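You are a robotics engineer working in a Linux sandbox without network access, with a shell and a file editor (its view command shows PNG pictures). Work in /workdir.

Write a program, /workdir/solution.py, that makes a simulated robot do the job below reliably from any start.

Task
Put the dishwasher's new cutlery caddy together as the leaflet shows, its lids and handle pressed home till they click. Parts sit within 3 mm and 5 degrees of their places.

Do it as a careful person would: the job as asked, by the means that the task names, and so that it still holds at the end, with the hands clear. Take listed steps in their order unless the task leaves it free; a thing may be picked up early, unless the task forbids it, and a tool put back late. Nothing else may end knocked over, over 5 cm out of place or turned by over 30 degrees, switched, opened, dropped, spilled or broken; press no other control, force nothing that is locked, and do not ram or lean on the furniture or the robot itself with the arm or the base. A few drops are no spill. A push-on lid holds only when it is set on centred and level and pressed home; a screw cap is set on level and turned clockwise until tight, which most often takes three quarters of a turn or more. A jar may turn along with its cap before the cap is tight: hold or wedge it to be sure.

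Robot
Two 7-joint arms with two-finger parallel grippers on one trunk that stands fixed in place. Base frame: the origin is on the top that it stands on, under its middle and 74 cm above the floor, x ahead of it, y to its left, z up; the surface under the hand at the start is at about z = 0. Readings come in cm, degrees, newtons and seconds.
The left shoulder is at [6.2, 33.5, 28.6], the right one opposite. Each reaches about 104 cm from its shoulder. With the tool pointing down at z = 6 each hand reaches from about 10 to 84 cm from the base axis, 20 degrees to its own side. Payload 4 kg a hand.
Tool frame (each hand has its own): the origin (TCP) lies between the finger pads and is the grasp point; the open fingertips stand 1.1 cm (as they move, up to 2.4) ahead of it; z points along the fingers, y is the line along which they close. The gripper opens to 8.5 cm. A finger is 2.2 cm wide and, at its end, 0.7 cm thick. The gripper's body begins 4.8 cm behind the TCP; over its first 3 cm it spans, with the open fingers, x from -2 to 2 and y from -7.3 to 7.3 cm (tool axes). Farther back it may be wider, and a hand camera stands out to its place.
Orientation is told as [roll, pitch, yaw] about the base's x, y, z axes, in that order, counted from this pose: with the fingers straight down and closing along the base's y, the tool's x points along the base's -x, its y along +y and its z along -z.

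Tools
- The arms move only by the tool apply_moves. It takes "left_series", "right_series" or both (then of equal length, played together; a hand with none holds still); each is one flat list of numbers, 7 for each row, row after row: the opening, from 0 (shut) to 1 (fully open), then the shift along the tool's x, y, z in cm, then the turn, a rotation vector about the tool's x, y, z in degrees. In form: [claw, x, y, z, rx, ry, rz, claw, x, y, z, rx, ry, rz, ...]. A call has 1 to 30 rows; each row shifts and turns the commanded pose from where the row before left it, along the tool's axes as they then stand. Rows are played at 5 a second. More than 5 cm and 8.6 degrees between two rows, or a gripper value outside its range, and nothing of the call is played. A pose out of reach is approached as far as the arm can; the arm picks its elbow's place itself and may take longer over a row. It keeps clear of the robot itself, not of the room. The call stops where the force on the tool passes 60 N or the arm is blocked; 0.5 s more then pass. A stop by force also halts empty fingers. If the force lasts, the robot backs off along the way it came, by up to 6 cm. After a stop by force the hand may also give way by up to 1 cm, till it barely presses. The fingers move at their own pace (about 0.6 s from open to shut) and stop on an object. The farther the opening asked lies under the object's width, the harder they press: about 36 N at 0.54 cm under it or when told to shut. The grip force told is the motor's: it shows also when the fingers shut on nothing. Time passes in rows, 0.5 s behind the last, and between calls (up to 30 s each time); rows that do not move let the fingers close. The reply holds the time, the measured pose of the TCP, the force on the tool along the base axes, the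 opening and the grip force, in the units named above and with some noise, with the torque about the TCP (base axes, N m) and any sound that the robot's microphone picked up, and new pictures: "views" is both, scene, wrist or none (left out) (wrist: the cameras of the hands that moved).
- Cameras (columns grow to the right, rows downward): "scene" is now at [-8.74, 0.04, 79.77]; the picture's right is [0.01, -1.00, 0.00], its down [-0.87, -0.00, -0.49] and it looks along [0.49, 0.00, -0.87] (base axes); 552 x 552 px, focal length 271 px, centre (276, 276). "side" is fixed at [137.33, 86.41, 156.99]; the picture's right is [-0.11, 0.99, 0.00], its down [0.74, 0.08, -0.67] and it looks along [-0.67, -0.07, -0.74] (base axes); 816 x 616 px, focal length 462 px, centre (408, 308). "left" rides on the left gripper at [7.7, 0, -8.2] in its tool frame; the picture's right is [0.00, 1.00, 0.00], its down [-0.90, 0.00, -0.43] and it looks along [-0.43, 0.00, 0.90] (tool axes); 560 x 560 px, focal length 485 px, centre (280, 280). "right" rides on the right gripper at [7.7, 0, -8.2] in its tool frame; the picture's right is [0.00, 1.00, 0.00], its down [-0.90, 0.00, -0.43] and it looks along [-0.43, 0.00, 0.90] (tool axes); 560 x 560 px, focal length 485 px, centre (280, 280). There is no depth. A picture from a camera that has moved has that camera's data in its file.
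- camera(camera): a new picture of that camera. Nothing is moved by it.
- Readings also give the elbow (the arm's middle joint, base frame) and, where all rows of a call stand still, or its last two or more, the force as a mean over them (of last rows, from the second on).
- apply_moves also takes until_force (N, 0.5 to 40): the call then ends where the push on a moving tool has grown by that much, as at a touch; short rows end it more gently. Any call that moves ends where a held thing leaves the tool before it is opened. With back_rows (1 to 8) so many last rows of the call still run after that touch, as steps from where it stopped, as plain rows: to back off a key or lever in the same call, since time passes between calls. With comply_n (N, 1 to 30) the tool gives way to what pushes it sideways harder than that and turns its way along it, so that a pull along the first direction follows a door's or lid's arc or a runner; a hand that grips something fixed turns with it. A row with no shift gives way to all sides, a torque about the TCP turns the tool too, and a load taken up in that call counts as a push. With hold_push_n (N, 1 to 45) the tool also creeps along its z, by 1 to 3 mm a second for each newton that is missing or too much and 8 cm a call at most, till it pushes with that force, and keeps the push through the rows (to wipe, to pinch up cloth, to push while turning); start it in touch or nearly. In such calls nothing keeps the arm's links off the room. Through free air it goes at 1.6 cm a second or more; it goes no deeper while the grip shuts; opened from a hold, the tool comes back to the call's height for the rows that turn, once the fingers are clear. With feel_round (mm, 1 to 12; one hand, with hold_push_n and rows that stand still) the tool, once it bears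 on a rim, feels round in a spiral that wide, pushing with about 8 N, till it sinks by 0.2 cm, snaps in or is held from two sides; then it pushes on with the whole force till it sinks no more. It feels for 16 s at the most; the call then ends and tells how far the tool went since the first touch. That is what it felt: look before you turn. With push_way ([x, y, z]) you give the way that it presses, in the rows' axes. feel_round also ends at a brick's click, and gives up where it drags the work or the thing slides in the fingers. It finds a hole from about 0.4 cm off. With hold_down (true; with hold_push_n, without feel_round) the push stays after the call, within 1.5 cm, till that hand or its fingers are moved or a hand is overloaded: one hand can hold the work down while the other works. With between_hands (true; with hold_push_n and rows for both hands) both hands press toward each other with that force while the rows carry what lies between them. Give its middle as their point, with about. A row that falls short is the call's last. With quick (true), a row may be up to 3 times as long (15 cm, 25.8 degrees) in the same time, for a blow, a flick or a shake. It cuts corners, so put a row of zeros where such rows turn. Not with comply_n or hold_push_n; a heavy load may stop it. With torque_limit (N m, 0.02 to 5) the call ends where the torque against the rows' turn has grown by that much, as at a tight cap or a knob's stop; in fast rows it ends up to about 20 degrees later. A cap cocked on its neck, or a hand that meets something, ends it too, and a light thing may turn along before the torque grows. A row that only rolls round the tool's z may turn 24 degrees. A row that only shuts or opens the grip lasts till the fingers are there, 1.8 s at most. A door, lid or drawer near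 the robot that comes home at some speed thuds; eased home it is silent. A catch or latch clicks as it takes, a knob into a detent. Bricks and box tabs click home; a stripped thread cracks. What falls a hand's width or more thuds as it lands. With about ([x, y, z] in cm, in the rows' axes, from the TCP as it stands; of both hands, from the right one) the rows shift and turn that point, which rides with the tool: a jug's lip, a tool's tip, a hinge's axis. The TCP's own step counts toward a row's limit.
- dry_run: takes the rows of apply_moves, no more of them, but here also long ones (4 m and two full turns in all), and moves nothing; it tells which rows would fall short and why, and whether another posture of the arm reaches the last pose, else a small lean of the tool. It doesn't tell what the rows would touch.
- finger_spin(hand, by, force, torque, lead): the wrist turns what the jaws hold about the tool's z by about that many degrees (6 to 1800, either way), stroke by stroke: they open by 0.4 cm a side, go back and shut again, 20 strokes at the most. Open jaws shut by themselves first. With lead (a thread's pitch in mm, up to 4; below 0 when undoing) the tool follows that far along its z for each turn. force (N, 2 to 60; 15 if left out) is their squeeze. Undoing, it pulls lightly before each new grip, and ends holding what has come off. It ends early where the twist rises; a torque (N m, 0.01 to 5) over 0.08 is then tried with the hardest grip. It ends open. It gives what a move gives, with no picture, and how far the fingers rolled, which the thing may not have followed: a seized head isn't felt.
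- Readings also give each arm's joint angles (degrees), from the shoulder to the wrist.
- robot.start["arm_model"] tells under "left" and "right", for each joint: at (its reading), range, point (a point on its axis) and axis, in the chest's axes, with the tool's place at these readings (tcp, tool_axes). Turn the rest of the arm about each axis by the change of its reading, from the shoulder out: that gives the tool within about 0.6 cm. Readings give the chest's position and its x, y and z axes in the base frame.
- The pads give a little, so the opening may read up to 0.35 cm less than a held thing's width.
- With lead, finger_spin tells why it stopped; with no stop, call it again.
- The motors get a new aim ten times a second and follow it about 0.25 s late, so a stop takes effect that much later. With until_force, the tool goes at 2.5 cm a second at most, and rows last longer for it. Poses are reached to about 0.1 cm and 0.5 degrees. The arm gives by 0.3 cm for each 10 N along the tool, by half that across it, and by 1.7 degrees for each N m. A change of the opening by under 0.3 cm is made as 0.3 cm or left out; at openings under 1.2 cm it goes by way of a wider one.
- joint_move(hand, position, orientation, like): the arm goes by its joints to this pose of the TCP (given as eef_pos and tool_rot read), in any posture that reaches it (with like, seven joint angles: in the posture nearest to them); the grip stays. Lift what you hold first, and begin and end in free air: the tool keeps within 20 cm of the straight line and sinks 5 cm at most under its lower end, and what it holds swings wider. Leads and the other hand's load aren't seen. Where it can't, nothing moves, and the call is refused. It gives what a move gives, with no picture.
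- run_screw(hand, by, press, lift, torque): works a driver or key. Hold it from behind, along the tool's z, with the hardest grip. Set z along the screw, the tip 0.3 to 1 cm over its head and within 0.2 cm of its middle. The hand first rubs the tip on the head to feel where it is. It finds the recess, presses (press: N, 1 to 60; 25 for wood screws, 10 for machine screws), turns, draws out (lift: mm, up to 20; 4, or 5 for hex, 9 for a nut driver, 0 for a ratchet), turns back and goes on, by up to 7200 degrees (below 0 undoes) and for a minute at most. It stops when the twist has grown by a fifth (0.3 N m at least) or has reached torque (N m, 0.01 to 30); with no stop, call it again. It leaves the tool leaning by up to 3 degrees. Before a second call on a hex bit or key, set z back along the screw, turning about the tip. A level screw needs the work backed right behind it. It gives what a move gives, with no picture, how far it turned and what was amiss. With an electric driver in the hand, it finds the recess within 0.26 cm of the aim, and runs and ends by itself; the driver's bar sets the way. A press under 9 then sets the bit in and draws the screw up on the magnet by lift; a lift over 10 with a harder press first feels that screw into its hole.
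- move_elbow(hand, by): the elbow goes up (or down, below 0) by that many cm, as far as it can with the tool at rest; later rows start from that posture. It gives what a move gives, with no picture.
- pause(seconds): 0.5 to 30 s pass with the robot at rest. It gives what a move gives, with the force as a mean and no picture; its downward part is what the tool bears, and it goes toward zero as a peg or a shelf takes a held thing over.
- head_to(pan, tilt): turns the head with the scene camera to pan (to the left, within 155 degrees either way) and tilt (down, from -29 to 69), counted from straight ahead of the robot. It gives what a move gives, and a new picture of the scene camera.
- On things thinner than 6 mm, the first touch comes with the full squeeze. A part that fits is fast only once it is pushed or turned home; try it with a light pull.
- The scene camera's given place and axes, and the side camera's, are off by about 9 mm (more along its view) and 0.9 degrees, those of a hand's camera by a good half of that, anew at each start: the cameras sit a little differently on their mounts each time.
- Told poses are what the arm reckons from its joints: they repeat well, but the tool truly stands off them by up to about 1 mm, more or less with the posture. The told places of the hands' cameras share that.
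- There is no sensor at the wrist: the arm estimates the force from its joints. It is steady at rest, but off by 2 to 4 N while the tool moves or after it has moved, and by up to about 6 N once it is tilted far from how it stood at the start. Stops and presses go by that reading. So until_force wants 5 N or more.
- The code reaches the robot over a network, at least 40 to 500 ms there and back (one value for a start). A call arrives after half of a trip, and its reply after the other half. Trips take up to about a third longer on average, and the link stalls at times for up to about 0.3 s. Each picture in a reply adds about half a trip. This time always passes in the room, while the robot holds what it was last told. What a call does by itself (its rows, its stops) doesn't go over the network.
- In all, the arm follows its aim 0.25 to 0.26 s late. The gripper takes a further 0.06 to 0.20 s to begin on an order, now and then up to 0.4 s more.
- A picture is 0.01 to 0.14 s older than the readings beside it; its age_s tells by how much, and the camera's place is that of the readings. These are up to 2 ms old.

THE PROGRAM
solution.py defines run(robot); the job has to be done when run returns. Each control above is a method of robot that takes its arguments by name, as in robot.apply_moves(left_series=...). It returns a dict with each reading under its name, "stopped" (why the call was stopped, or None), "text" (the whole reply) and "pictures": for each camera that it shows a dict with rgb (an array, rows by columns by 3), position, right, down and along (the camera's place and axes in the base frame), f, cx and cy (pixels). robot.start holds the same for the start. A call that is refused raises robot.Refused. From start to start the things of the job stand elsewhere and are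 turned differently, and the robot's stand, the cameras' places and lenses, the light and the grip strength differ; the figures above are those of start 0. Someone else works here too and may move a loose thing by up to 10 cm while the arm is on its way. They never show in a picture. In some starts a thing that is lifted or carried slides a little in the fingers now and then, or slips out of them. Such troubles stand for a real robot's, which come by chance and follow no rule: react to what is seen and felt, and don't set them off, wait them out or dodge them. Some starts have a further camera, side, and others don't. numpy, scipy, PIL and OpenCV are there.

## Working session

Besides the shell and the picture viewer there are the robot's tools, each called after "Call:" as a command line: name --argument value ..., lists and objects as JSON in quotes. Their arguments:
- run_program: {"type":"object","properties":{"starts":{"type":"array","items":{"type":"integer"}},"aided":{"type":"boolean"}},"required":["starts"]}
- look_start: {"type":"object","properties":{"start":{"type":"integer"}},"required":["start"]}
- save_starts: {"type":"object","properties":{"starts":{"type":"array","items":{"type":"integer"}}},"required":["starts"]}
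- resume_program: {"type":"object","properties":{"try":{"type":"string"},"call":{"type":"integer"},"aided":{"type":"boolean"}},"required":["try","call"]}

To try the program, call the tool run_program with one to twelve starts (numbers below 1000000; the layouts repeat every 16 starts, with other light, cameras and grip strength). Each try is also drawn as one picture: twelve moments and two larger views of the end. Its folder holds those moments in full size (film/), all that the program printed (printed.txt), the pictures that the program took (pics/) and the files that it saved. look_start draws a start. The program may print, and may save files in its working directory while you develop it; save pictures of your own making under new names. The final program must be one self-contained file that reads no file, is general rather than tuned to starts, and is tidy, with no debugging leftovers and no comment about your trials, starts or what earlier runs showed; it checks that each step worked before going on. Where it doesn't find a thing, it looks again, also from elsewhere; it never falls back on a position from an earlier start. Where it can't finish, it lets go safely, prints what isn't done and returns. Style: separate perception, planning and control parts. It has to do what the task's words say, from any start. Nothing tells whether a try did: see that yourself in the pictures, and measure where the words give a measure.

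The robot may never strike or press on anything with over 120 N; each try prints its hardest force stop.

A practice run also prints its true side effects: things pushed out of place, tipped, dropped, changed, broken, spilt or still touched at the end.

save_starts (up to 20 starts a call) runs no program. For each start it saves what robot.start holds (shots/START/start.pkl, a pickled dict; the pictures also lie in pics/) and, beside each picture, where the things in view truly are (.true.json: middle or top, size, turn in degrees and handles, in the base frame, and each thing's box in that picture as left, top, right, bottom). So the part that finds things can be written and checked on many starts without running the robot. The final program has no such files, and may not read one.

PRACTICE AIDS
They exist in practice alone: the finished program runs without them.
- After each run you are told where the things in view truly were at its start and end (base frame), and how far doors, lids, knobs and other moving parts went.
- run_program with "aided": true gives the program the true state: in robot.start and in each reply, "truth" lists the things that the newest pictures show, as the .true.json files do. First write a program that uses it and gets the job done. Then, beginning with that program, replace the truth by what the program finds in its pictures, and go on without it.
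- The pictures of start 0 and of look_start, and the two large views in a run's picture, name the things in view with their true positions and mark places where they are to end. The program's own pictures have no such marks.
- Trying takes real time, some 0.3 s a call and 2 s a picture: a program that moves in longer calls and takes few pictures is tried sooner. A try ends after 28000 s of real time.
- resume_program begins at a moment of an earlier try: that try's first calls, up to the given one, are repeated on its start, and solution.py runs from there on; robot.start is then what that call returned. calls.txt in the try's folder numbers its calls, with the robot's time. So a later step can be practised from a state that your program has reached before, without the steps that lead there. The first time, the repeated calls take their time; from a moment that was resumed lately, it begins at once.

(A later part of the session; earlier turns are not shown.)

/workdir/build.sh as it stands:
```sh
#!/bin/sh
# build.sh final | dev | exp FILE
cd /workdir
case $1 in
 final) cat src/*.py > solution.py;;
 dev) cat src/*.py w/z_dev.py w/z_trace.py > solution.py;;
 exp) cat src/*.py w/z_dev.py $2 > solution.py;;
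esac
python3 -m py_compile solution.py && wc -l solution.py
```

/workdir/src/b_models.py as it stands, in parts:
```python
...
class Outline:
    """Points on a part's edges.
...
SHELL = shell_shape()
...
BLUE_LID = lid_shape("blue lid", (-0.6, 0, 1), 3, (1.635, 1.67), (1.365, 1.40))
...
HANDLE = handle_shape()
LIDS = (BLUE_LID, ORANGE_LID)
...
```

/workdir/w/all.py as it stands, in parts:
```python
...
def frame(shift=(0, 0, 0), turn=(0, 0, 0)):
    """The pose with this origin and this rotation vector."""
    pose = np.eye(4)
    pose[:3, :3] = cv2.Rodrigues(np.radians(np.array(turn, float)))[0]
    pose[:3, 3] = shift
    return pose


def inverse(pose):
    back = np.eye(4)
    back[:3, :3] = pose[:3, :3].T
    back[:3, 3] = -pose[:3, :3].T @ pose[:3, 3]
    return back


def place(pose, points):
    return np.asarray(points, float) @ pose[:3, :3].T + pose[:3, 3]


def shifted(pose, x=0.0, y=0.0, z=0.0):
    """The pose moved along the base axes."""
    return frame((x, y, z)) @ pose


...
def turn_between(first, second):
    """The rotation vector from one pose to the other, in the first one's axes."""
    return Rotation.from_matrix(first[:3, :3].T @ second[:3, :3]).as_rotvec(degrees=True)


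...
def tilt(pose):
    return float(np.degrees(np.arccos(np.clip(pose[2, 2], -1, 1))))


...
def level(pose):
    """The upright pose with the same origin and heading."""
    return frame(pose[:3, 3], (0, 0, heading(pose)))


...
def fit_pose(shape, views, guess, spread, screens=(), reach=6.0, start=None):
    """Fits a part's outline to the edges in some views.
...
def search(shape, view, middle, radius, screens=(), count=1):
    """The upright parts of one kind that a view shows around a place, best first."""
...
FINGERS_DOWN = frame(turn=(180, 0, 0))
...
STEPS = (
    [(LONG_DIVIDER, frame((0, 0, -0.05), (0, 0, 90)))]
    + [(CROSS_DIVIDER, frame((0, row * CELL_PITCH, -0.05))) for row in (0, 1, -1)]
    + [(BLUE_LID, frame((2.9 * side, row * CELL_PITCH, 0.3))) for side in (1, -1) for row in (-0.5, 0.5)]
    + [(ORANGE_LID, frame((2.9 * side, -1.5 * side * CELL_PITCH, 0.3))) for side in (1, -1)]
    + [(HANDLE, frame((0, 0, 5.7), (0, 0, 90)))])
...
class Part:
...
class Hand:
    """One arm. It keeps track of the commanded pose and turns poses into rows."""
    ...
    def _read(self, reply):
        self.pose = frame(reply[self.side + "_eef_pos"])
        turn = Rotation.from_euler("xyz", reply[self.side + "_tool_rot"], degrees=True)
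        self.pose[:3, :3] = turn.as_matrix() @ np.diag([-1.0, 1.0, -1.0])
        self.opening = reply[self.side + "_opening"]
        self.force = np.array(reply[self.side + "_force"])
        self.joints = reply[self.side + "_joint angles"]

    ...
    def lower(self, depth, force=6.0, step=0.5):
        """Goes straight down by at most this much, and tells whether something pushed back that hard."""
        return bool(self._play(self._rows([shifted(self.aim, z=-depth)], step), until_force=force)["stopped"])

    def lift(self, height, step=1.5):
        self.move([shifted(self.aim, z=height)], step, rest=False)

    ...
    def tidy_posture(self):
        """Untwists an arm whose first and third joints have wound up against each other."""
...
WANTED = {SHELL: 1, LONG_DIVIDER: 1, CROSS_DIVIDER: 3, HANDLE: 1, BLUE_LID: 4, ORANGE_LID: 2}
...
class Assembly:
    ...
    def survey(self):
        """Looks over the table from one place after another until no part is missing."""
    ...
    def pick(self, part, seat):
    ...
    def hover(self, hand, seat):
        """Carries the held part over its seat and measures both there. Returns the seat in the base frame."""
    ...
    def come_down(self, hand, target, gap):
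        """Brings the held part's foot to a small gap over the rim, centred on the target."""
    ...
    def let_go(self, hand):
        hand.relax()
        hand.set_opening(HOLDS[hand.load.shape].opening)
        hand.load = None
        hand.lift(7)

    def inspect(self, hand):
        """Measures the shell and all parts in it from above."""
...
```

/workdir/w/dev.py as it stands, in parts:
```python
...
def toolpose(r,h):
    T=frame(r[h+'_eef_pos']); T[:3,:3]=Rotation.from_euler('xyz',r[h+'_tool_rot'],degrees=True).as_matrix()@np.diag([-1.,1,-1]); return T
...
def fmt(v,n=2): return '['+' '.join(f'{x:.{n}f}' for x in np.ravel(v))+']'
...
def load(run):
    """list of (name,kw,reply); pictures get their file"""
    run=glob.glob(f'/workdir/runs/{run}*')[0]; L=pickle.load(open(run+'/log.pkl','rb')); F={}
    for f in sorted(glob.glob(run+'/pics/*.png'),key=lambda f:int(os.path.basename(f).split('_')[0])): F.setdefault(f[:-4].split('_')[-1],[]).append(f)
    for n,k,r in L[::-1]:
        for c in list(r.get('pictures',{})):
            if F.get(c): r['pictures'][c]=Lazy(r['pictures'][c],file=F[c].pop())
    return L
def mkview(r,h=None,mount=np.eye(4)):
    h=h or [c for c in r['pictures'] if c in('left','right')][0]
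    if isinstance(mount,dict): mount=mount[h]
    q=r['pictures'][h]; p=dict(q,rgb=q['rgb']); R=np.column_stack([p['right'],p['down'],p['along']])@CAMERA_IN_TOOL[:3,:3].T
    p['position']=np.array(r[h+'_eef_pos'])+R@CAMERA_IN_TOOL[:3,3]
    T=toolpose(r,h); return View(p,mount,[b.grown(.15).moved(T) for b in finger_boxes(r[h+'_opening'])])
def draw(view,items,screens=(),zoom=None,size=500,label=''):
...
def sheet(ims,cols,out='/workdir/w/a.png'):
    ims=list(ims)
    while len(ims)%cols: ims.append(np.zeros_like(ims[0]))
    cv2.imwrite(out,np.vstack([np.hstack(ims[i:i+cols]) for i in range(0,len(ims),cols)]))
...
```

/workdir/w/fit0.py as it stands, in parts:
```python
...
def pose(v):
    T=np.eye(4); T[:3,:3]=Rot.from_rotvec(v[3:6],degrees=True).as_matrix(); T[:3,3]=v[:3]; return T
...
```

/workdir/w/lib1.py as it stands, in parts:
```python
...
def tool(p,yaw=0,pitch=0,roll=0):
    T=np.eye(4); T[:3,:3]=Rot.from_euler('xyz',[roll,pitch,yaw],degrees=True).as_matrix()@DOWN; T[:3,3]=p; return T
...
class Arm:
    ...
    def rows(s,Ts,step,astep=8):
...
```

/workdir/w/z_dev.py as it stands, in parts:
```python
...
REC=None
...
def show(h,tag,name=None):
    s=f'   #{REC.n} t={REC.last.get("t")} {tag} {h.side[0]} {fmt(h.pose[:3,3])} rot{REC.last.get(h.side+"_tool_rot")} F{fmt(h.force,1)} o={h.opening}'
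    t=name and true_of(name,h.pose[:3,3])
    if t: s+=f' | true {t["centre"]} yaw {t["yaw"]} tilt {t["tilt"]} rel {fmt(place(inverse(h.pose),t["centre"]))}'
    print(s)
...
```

View /workdir/w/a.png

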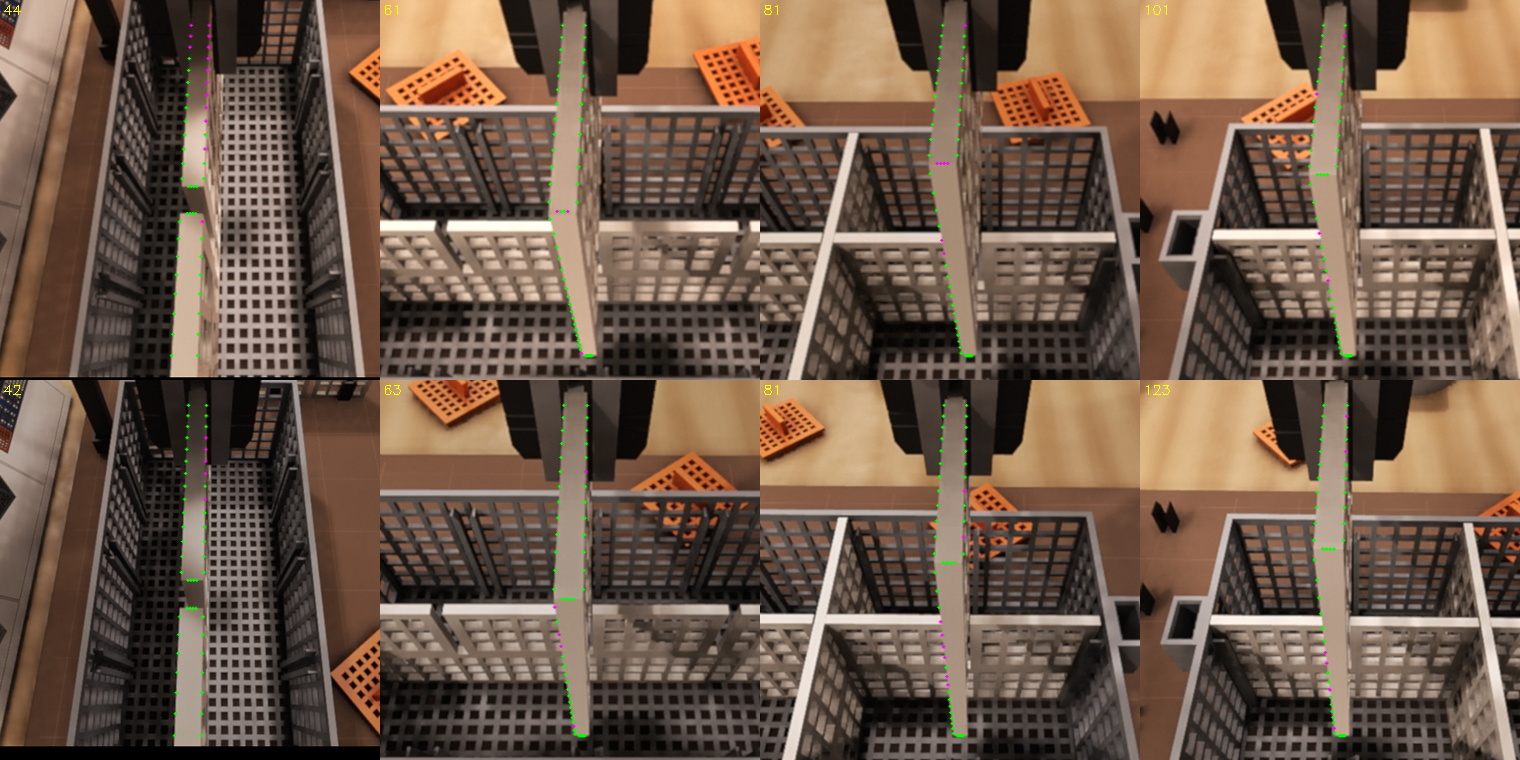

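```bash
cd /workdir; cat > w/t5.py <<'EOF'
exec(open('/workdir/w/dev.py').read())
import re,copy
def occl(shape):
    s=copy.copy(shape); s.outline=Outline(); r=shape.outline.rows.copy(); k=(r[:,12:15]==0).all(1); r[k,12:15]=-r[k,6:9]; s.outline.rows=r; return s
ims=[]
for run in ('012_start0','012_start1'):
    L=load(run); st=pickle.load(open(f'runs/{run}/state2.pkl','rb')); M=dict(left=st['mounts'][0],right=st['mounts'][1])
    T=open(f'runs/{run}/trace.txt').read().split('\n')
    for j,l in enumerate(T):
        if 'refine blue' in l and int(l.split()[0][1:])>30:
            i=int(l.split()[0][1:]); p=np.array(re.search(r'at\[(.*?)\]',l).group(1).split(),float); hd=float(re.search(r' h(\S+)',l).group(1))
            if not L[i+1:]: continue
            vs=[mkview(L[k][2],mount=M) for k in (i,i+1)]
            true=min((t for t in L[i][2]['truth'] if 'blue' in t['name']),key=lambda t:np.linalg.norm(np.array(t['centre'])-p))
            for nm,s in (('all',BLUE_LID),('occ',occl(BLUE_LID))):
                fs=[fit_pose(s,v,frame(p,(0,0,hd)),BLUE_LID.spread,reach=4) for v in (vs[:1],vs[1:],vs)]
                print(i,nm,true['centre'],*[fmt(f.pose[:3,3])+f' t{tilt(f.pose):.1f} {f.support:.2f}' for f in fs])
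        if ' hover ' not in l: continue
        i=int(l.split()[0][1:]); r=L[i][2]; h='left' if ' hover l' in l else 'right'
        name=[x for x in T[:j] if x.startswith('==')][-1][3:].split(' [')[0]; shape={s.name:s for s in WANTED}[name]
        if shape not in LIDS: continue
        prev=[x for x in T[:j] if x.startswith('      grip')][-1]
        g=np.array(re.search(r'\[(.*?)\]',prev).group(1).split(),float); grip=frame(g[:3],g[3:])@inverse(FINGERS_DOWN)
        v=mkview(r,mount=M); tool=toolpose(r,h)
        true=min((t for t in r['truth'] if name.split()[0] in t['name']),key=lambda t:np.linalg.norm(np.array(t['centre'])-tool[:3,3]))
        for s in (shape,occl(shape)):
            fits=[fit_pose(s,[v],shifted(tool@grip,z=-z),(0.1,0.03,0.15,0.3,1,0.3),reach=5) for z in np.arange(-.6,1.3,.2)]; b=max(fits,key=lambda f:f.support)
            print(run,i,name,'true',true['centre'],'pred',fmt(place(tool@grip,(0,0,.35))),'fit',fmt(place(b.pose,(0,0,.35))),'tilt',fmt(turn_between(level(b.pose),b.pose)[:2]),b.points,fmt([f.support for f in fits]))
            if len(ims)<4: ims.append(draw(v,[(s,b.pose)],size=500,label=str(i)))
sheet(ims,2)
EOF
python3 w/t5.py
```

```text
113 all [35.3, 25.0, 2.0] [35.28 25.00 1.61] t0.2 0.97 [35.31 25.00 1.64] t0.1 0.95 [35.30 25.00 1.63] t0.1 0.95
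113 occ [35.3, 25.0, 2.0] [35.29 25.00 1.65] t0.2 0.98 [35.31 25.00 1.64] t0.2 0.97 [35.30 25.00 1.61] t0.3 0.96
012_start0 120 blue lid true [38.9, -3.0, 14.2] pred [38.88 -2.97 14.51] fit [39.02 -2.96 14.23] tilt [-0.06 0.39] 123 [0.08 0.08 0.67 0.67 0.67 0.71 0.71 0.71 0.07 0.13]
012_start0 120 blue lid true [38.9, -3.0, 14.2] pred [38.88 -2.97 14.51] fit [38.89 -2.96 14.23] tilt [0.05 0.65] 68 [0.10 0.12 0.84 0.85 0.85 0.85 0.84 0.84 0.03 0.08]
139 all [41.0, 34.5, 2.0] [40.97 34.51 1.62] t0.1 0.97 [40.99 34.52 1.65] t0.0 0.94 [40.98 34.51 1.63] t0.2 0.94
139 occ [41.0, 34.5, 2.0] [40.98 34.51 1.66] t0.1 0.97 [41.00 34.52 1.65] t0.2 0.96 [40.98 34.51 1.62] t0.4 0.95
012_start0 147 blue lid true [38.9, 2.9, 14.4] pred [38.85 2.85 14.49] fit [39.02 2.85 14.51] tilt [-0.01 0.16] 123 [0.08 0.47 0.62 0.62 0.68 0.68 0.46 0.24 0.08 0.06]
012_start0 147 blue lid true [38.9, 2.9, 14.4] pred [38.85 2.85 14.49] fit [38.87 2.85 14.48] tilt [-0.02 0.07] 65 [0.09 0.70 0.75 0.74 0.75 0.74 0.46 0.04 0.03 0.03]
166 all [31.2, 39.0, 2.0] [31.17 39.04 1.62] t0.1 0.96 [31.19 39.03 1.63] t0.3 0.95 [31.19 39.03 1.64] t0.1 0.95
166 occ [31.2, 39.0, 2.0] [31.18 39.03 1.64] t0.3 0.97 [31.19 39.03 1.63] t0.2 0.97 [31.18 39.03 1.62] t0.3 0.96
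138 all [36.7, 25.8, 2.0] [36.72 25.74 1.56] t0.2 0.98 [36.72 25.74 1.59] t0.1 0.95 [36.72 25.74 1.58] t0.0 0.96
138 occ [36.7, 25.8, 2.0] [36.72 25.74 1.57] t0.1 0.98 [36.72 25.74 1.58] t0.2 0.97 [36.72 25.74 1.58] t0.1 0.98
012_start1 147 blue lid true [39.3, -2.1, 14.6] pred [39.36 -2.18 14.58] fit [39.25 -2.18 14.17] tilt [-2.10 -0.56] 127 [0.08 0.30 0.48 0.70 0.70 0.70 0.48 0.49 0.48 0.17]
012_start1 147 blue lid true [39.3, -2.1, 14.6] pred [39.36 -2.18 14.58] fit [39.08 -2.18 14.17] tilt [-2.01 -0.44] 70 [0.10 0.09 0.26 0.77 0.79 0.60 0.60 0.59 0.58 0.17]
```

View /workdir/w/a.png

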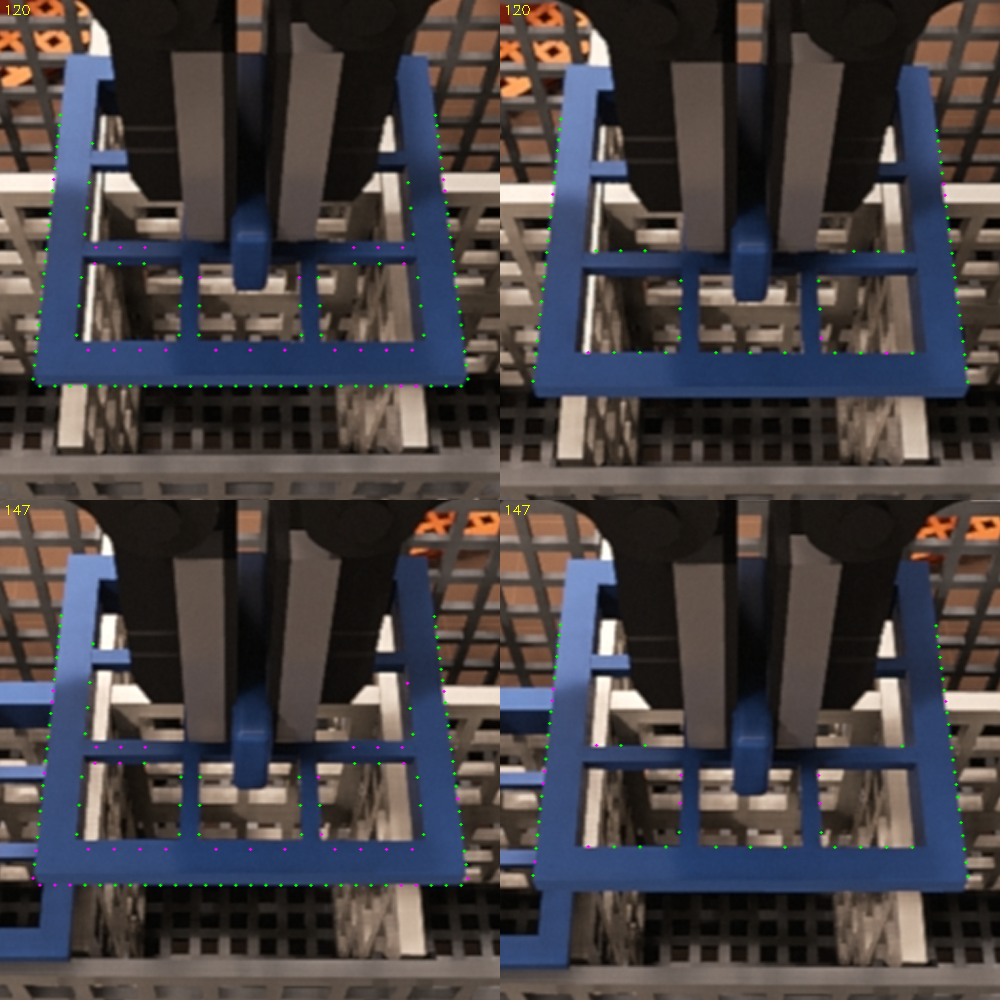

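```bash
cd /workdir; cat > w/e1.py <<'EOF'
def experiment(robot):
    h=Hand(robot,'left'); print(h.joints)
    h.lift(5); print(h.joints)
    h.tidy_posture(); show(h,'tidy'); print(h.joints, REC.last['text'][-300:])
    r=robot.move_elbow(hand='left',by=20); h._read(r); print(h.joints); show(h,'elbow')
EOF
./build.sh exp w/e1.py
```

```text
1111 solution.py
```

Call:
resume_program --try "012_start4" --call 29

```text
start 4: the program ran to its end; ended at 118 s after 3 calls; force stops 0; side effects: none; picture: runs/014_start4/film.png
truly, at the start (base frame, cm): long divider middle [32.8, -28.0, 5.3], turned -90.0 degrees; cross divider middle [21.5, -28.8, 5.3], turned -90.0 degrees; cross divider middle [21.5, -19.3, 5.3], turned -90.0 degrees; cross divider middle [21.5, -37.8, 5.3], turned -90.0 degrees; blue grid lid middle [27.7, 40.5, 2.0], turned -156.0 degrees; blue grid lid middle [15.8, 41.8, 1.7], turned -148.0 degrees; blue grid lid middle [35.4, 31.9, 2.0], turned 7.0 degrees; blue grid lid middle [36.0, 24.0, 2.0], turned -90.0 degrees; orange grid lid middle [17.4, 5.4, 2.0], turned -88.0 degrees; orange grid lid middle [8.1, -17.0, 1.2], turned 14.0 degrees; caddy handle middle [40.0, -26.0, 5.9], turned -90.0 degrees; caddy leaflet middle [54.5, 0.0, 13.3], turned -90.0 degrees; cutlery caddy shell middle [31.0, 0.0, 5.6], turned -90.0 degrees; brown parts board middle [28.5, 0.0, 1.5], turned -90.0 degrees
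truly, at the end (base frame, cm): long divider middle [32.8, -28.0, 5.3], turned -90.0 degrees; cross divider middle [21.5, -28.8, 5.3], turned -90.0 degrees; cross divider middle [21.5, -19.3, 5.3], turned -90.0 degrees; cross divider middle [21.5, -37.8, 5.3], turned -90.0 degrees; blue grid lid middle [27.7, 40.5, 2.0], turned -156.0 degrees; blue grid lid middle [15.8, 41.8, 1.7], turned -148.0 degrees; blue grid lid middle [35.4, 31.9, 2.0], turned 7.0 degrees; blue grid lid middle [36.0, 24.0, 2.0], turned -90.0 degrees; orange grid lid middle [17.4, 5.4, 2.0], turned -88.0 degrees; orange grid lid middle [8.1, -17.0, 1.2], turned 14.0 degrees; caddy handle middle [40.0, -26.0, 5.9], turned -90.0 degrees; teal t-shirt middle [26.1, -56.7, 3.2], its own corners (two of the hem, then the upper outer ends) [[26.5, -64.6, 0.1], [25.7, -57.4, 0.1], [35.9, -51.8, 0.1], [18.4, -62.2, 0.1]], the middle of its top edge [28.3, -48.3, 0.5], 21% lying open; cutlery caddy shell middle [31.0, 0.0, 5.6], turned -90.0 degrees; caddy leaflet middle [54.5, 0.0, 13.3], turned -90.0 degrees; brown parts board middle [28.5, 0.0, 1.5], turned -90.0 degrees
calls 3 real 8 cpu 0
```

```bash
cd /workdir; cat runs/014_start4/trace.txt | cut -c1-520; cat >> w/z_trace.py <<'EOF'
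def restore(robot,state):
    st=_pickle.load(open(state,'rb')); a=Assembly(robot); S={s.name:s for s in WANTED}
    for h,m in zip(a.hands,st['mounts']): h.mount=m; h.claw=h.opening/8.53
    a.bench.shell=Part(SHELL,st['shell']); a.bench.back=st['back']
    a.bench.loose=[Part(S[n],p) for n,p in st['loose']]; a.bench.fitted=[Part(S[n],p) for n,p in st['fitted']]
    return a
EOF
python3 - <<'EOF'
import pickle,numpy as np
st=pickle.load(open('/workdir/runs/012_start0/state4.pkl','rb'))
open('/workdir/w/e1.py','w').write(open('/workdir/w/z_trace.py').read().replace("st=_pickle.load(open(state,'rb'))","st=_pickle.loads(state)")+f'''
STATE={pickle.dumps(st)!r}
def experiment(robot):
    a=restore(robot,STATE); a.busy={{a.hands[1]}}
    a.survey(); shape,seat=STEPS[-1]
    print([(p.shape.name,p.pose[:3,3]) for p in a.bench.loose])
    part=[p for p in a.bench.loose if p.shape is HANDLE][0]
    h=a.pick(part,seat); target=a.hover(h,seat)
    goal=a.come_down(h,target,0.5); h.lower(8,step=0.3)
    for f in (10,15,20,25,30,35,40,40):
        h.lower(3,f,step=0.15)
    a.let_go(h); a.inspect(h)
''')
EOF
./build.sh exp w/e1.py
```

```text
[-125.0, -27.8, -151.4, 75.6, -24.0, 96.2, 146.4]
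[-125.0, -26.8, -150.1, 68.0, -24.4, 104.5, 144.2]
   #2 t=117.1 tidy l [32.92 -0.08 35.88] rot[-0.1, 19.6, 7.1] F[0.6 -0.3 -1.0] o=8.52
[36.6, 24.9, -6.3, 68.5, -12.4, 99.3, 129.6] torque: [-0.25, 0.2, -0.05]
right_opening: 8.52
right_gripper_force: 0.0
right_joint angles: [-29.1, 17.5, 23.0, 87.9, -7.0, 76.1, 52.9]
right_elbow: [17.0, -39.81, 68.61]
chest position: [-0.01, -0.0, 28.57]
chest axes: [[1.0, 0.0, 0.0], [0.0, 1.0, 0.0], [0.0, 0.0, 1.0]]
head pan, tilt: [3.0, 68.1]
   !! 3 118.0 None {'left hand out of reach, approached as far as the arm can': 'row 1'}
[36.5, 24.9, -6.3, 68.5, -12.4, 99.3, 129.6]
   #3 t=118.0 elbow l [32.93 -0.07 35.87] rot[-0.1, 19.6, 7.2] F[0.6 -0.1 -0.8] o=8.52
1156 solution.py
```

Call:
resume_program --try "012_start0" --call 110 --aided true

```text
start 0: the program ran to its end; ended at 214 s after 0 calls; force stops 0; side effects: none; picture: runs/015_start0/film.png
truly, at the start (base frame, cm): long divider middle [37.8, -28.0, 5.3], turned -90.0 degrees; cross divider middle [26.5, -28.8, 5.3], turned -90.0 degrees; cross divider middle [26.5, -19.3, 5.3], turned -90.0 degrees; cross divider middle [26.5, -37.8, 5.3], turned -90.0 degrees; blue grid lid middle [31.2, 39.0, 2.0], turned -116.0 degrees; blue grid lid middle [22.2, 38.3, 2.0], turned 87.0 degrees; blue grid lid middle [41.0, 34.5, 2.0], turned -90.0 degrees; blue grid lid middle [35.3, 25.0, 2.0], turned 65.0 degrees; orange grid lid middle [20.4, 9.7, 2.0], turned -73.0 degrees; orange grid lid middle [22.3, -10.5, 2.0], turned 41.0 degrees; caddy handle middle [45.0, -26.0, 5.9], turned -90.0 degrees; caddy leaflet middle [59.5, 0.0, 13.3], turned -90.0 degrees; cutlery caddy shell middle [36.0, 0.0, 5.6], turned -90.0 degrees; brown parts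 board middle [33.5, 0.0, 1.5], turned -90.0 degrees
truly, at the end (base frame, cm): long divider middle [35.9, 0.0, 5.7], turned -90.0 degrees; cross divider middle [36.0, 5.9, 5.7], turned -90.0 degrees; cross divider middle [35.9, 0.0, 5.7], turned -91.0 degrees; cross divider middle [35.9, -6.0, 5.7], turned -90.0 degrees; blue grid lid middle [31.2, 39.0, 2.0], turned -116.0 degrees; blue grid lid middle [22.2, 38.3, 2.0], turned 87.0 degrees; blue grid lid middle [41.0, 34.5, 2.0], turned -90.0 degrees; blue grid lid middle [35.3, 25.0, 2.0], turned 65.0 degrees; orange grid lid middle [20.4, 9.7, 2.0], turned -73.0 degrees; orange grid lid middle [22.3, -10.5, 2.0], turned 41.0 degrees; caddy handle middle [45.0, -26.0, 5.9], turned -90.0 degrees; cutlery caddy shell middle [36.0, 0.0, 5.6], turned -90.0 degrees; brown parts board middle [33.5, 0.0, 1.5], turned -90.0 degrees; caddy leaflet middle [59.5, 0.0, 13.3], turned -90.0 degrees
EXC Trouble('the handle is out of reach')
calls 0 real 0 cpu 1
```

```bash
cd /workdir; cat runs/015_start0/trace.txt | cut -c1-260 | grep -v divider
```

```text
[('blue lid', array([40.98, 34.19,  1.26])), ('blue lid', array([35.25, 24.66,  1.5 ])), ('blue lid', array([22.1 , 37.97,  1.44])), ('blue lid', array([31.13, 38.68,  1.36])), ('handle', array([31.27, -1.14, 11.53])), ('orange lid', array([20.21,  9.38,  1.44
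Traceback (most recent call last):
  File "solution.py", line 1104, in run
    try: (experiment if 'experiment' in globals() else _run)(REC)
         ~~~~~~~~~~~~~~~~~~~~~~~~~~~~~~~~~~~~~~~~~~~~~~~~~~~^^^^^
  File "solution.py", line 1152, in experiment
    h=a.pick(part,seat); target=a.hover(h,seat)
  File "solution.py", line 1112, in g
    try: r=f(*a,**k)
           ~^^^^^^^^
  File "solution.py", line 937, in pick
    hand, grasp, first = self.examine(part, seat)
                         ~~~~~~~~~~~~^^^^^^^^^^^^
  File "solution.py", line 925, in examine
    raise Trouble(f"the {part.shape.name} is out of reach")
<run_path>.Trouble: the handle is out of reach
```

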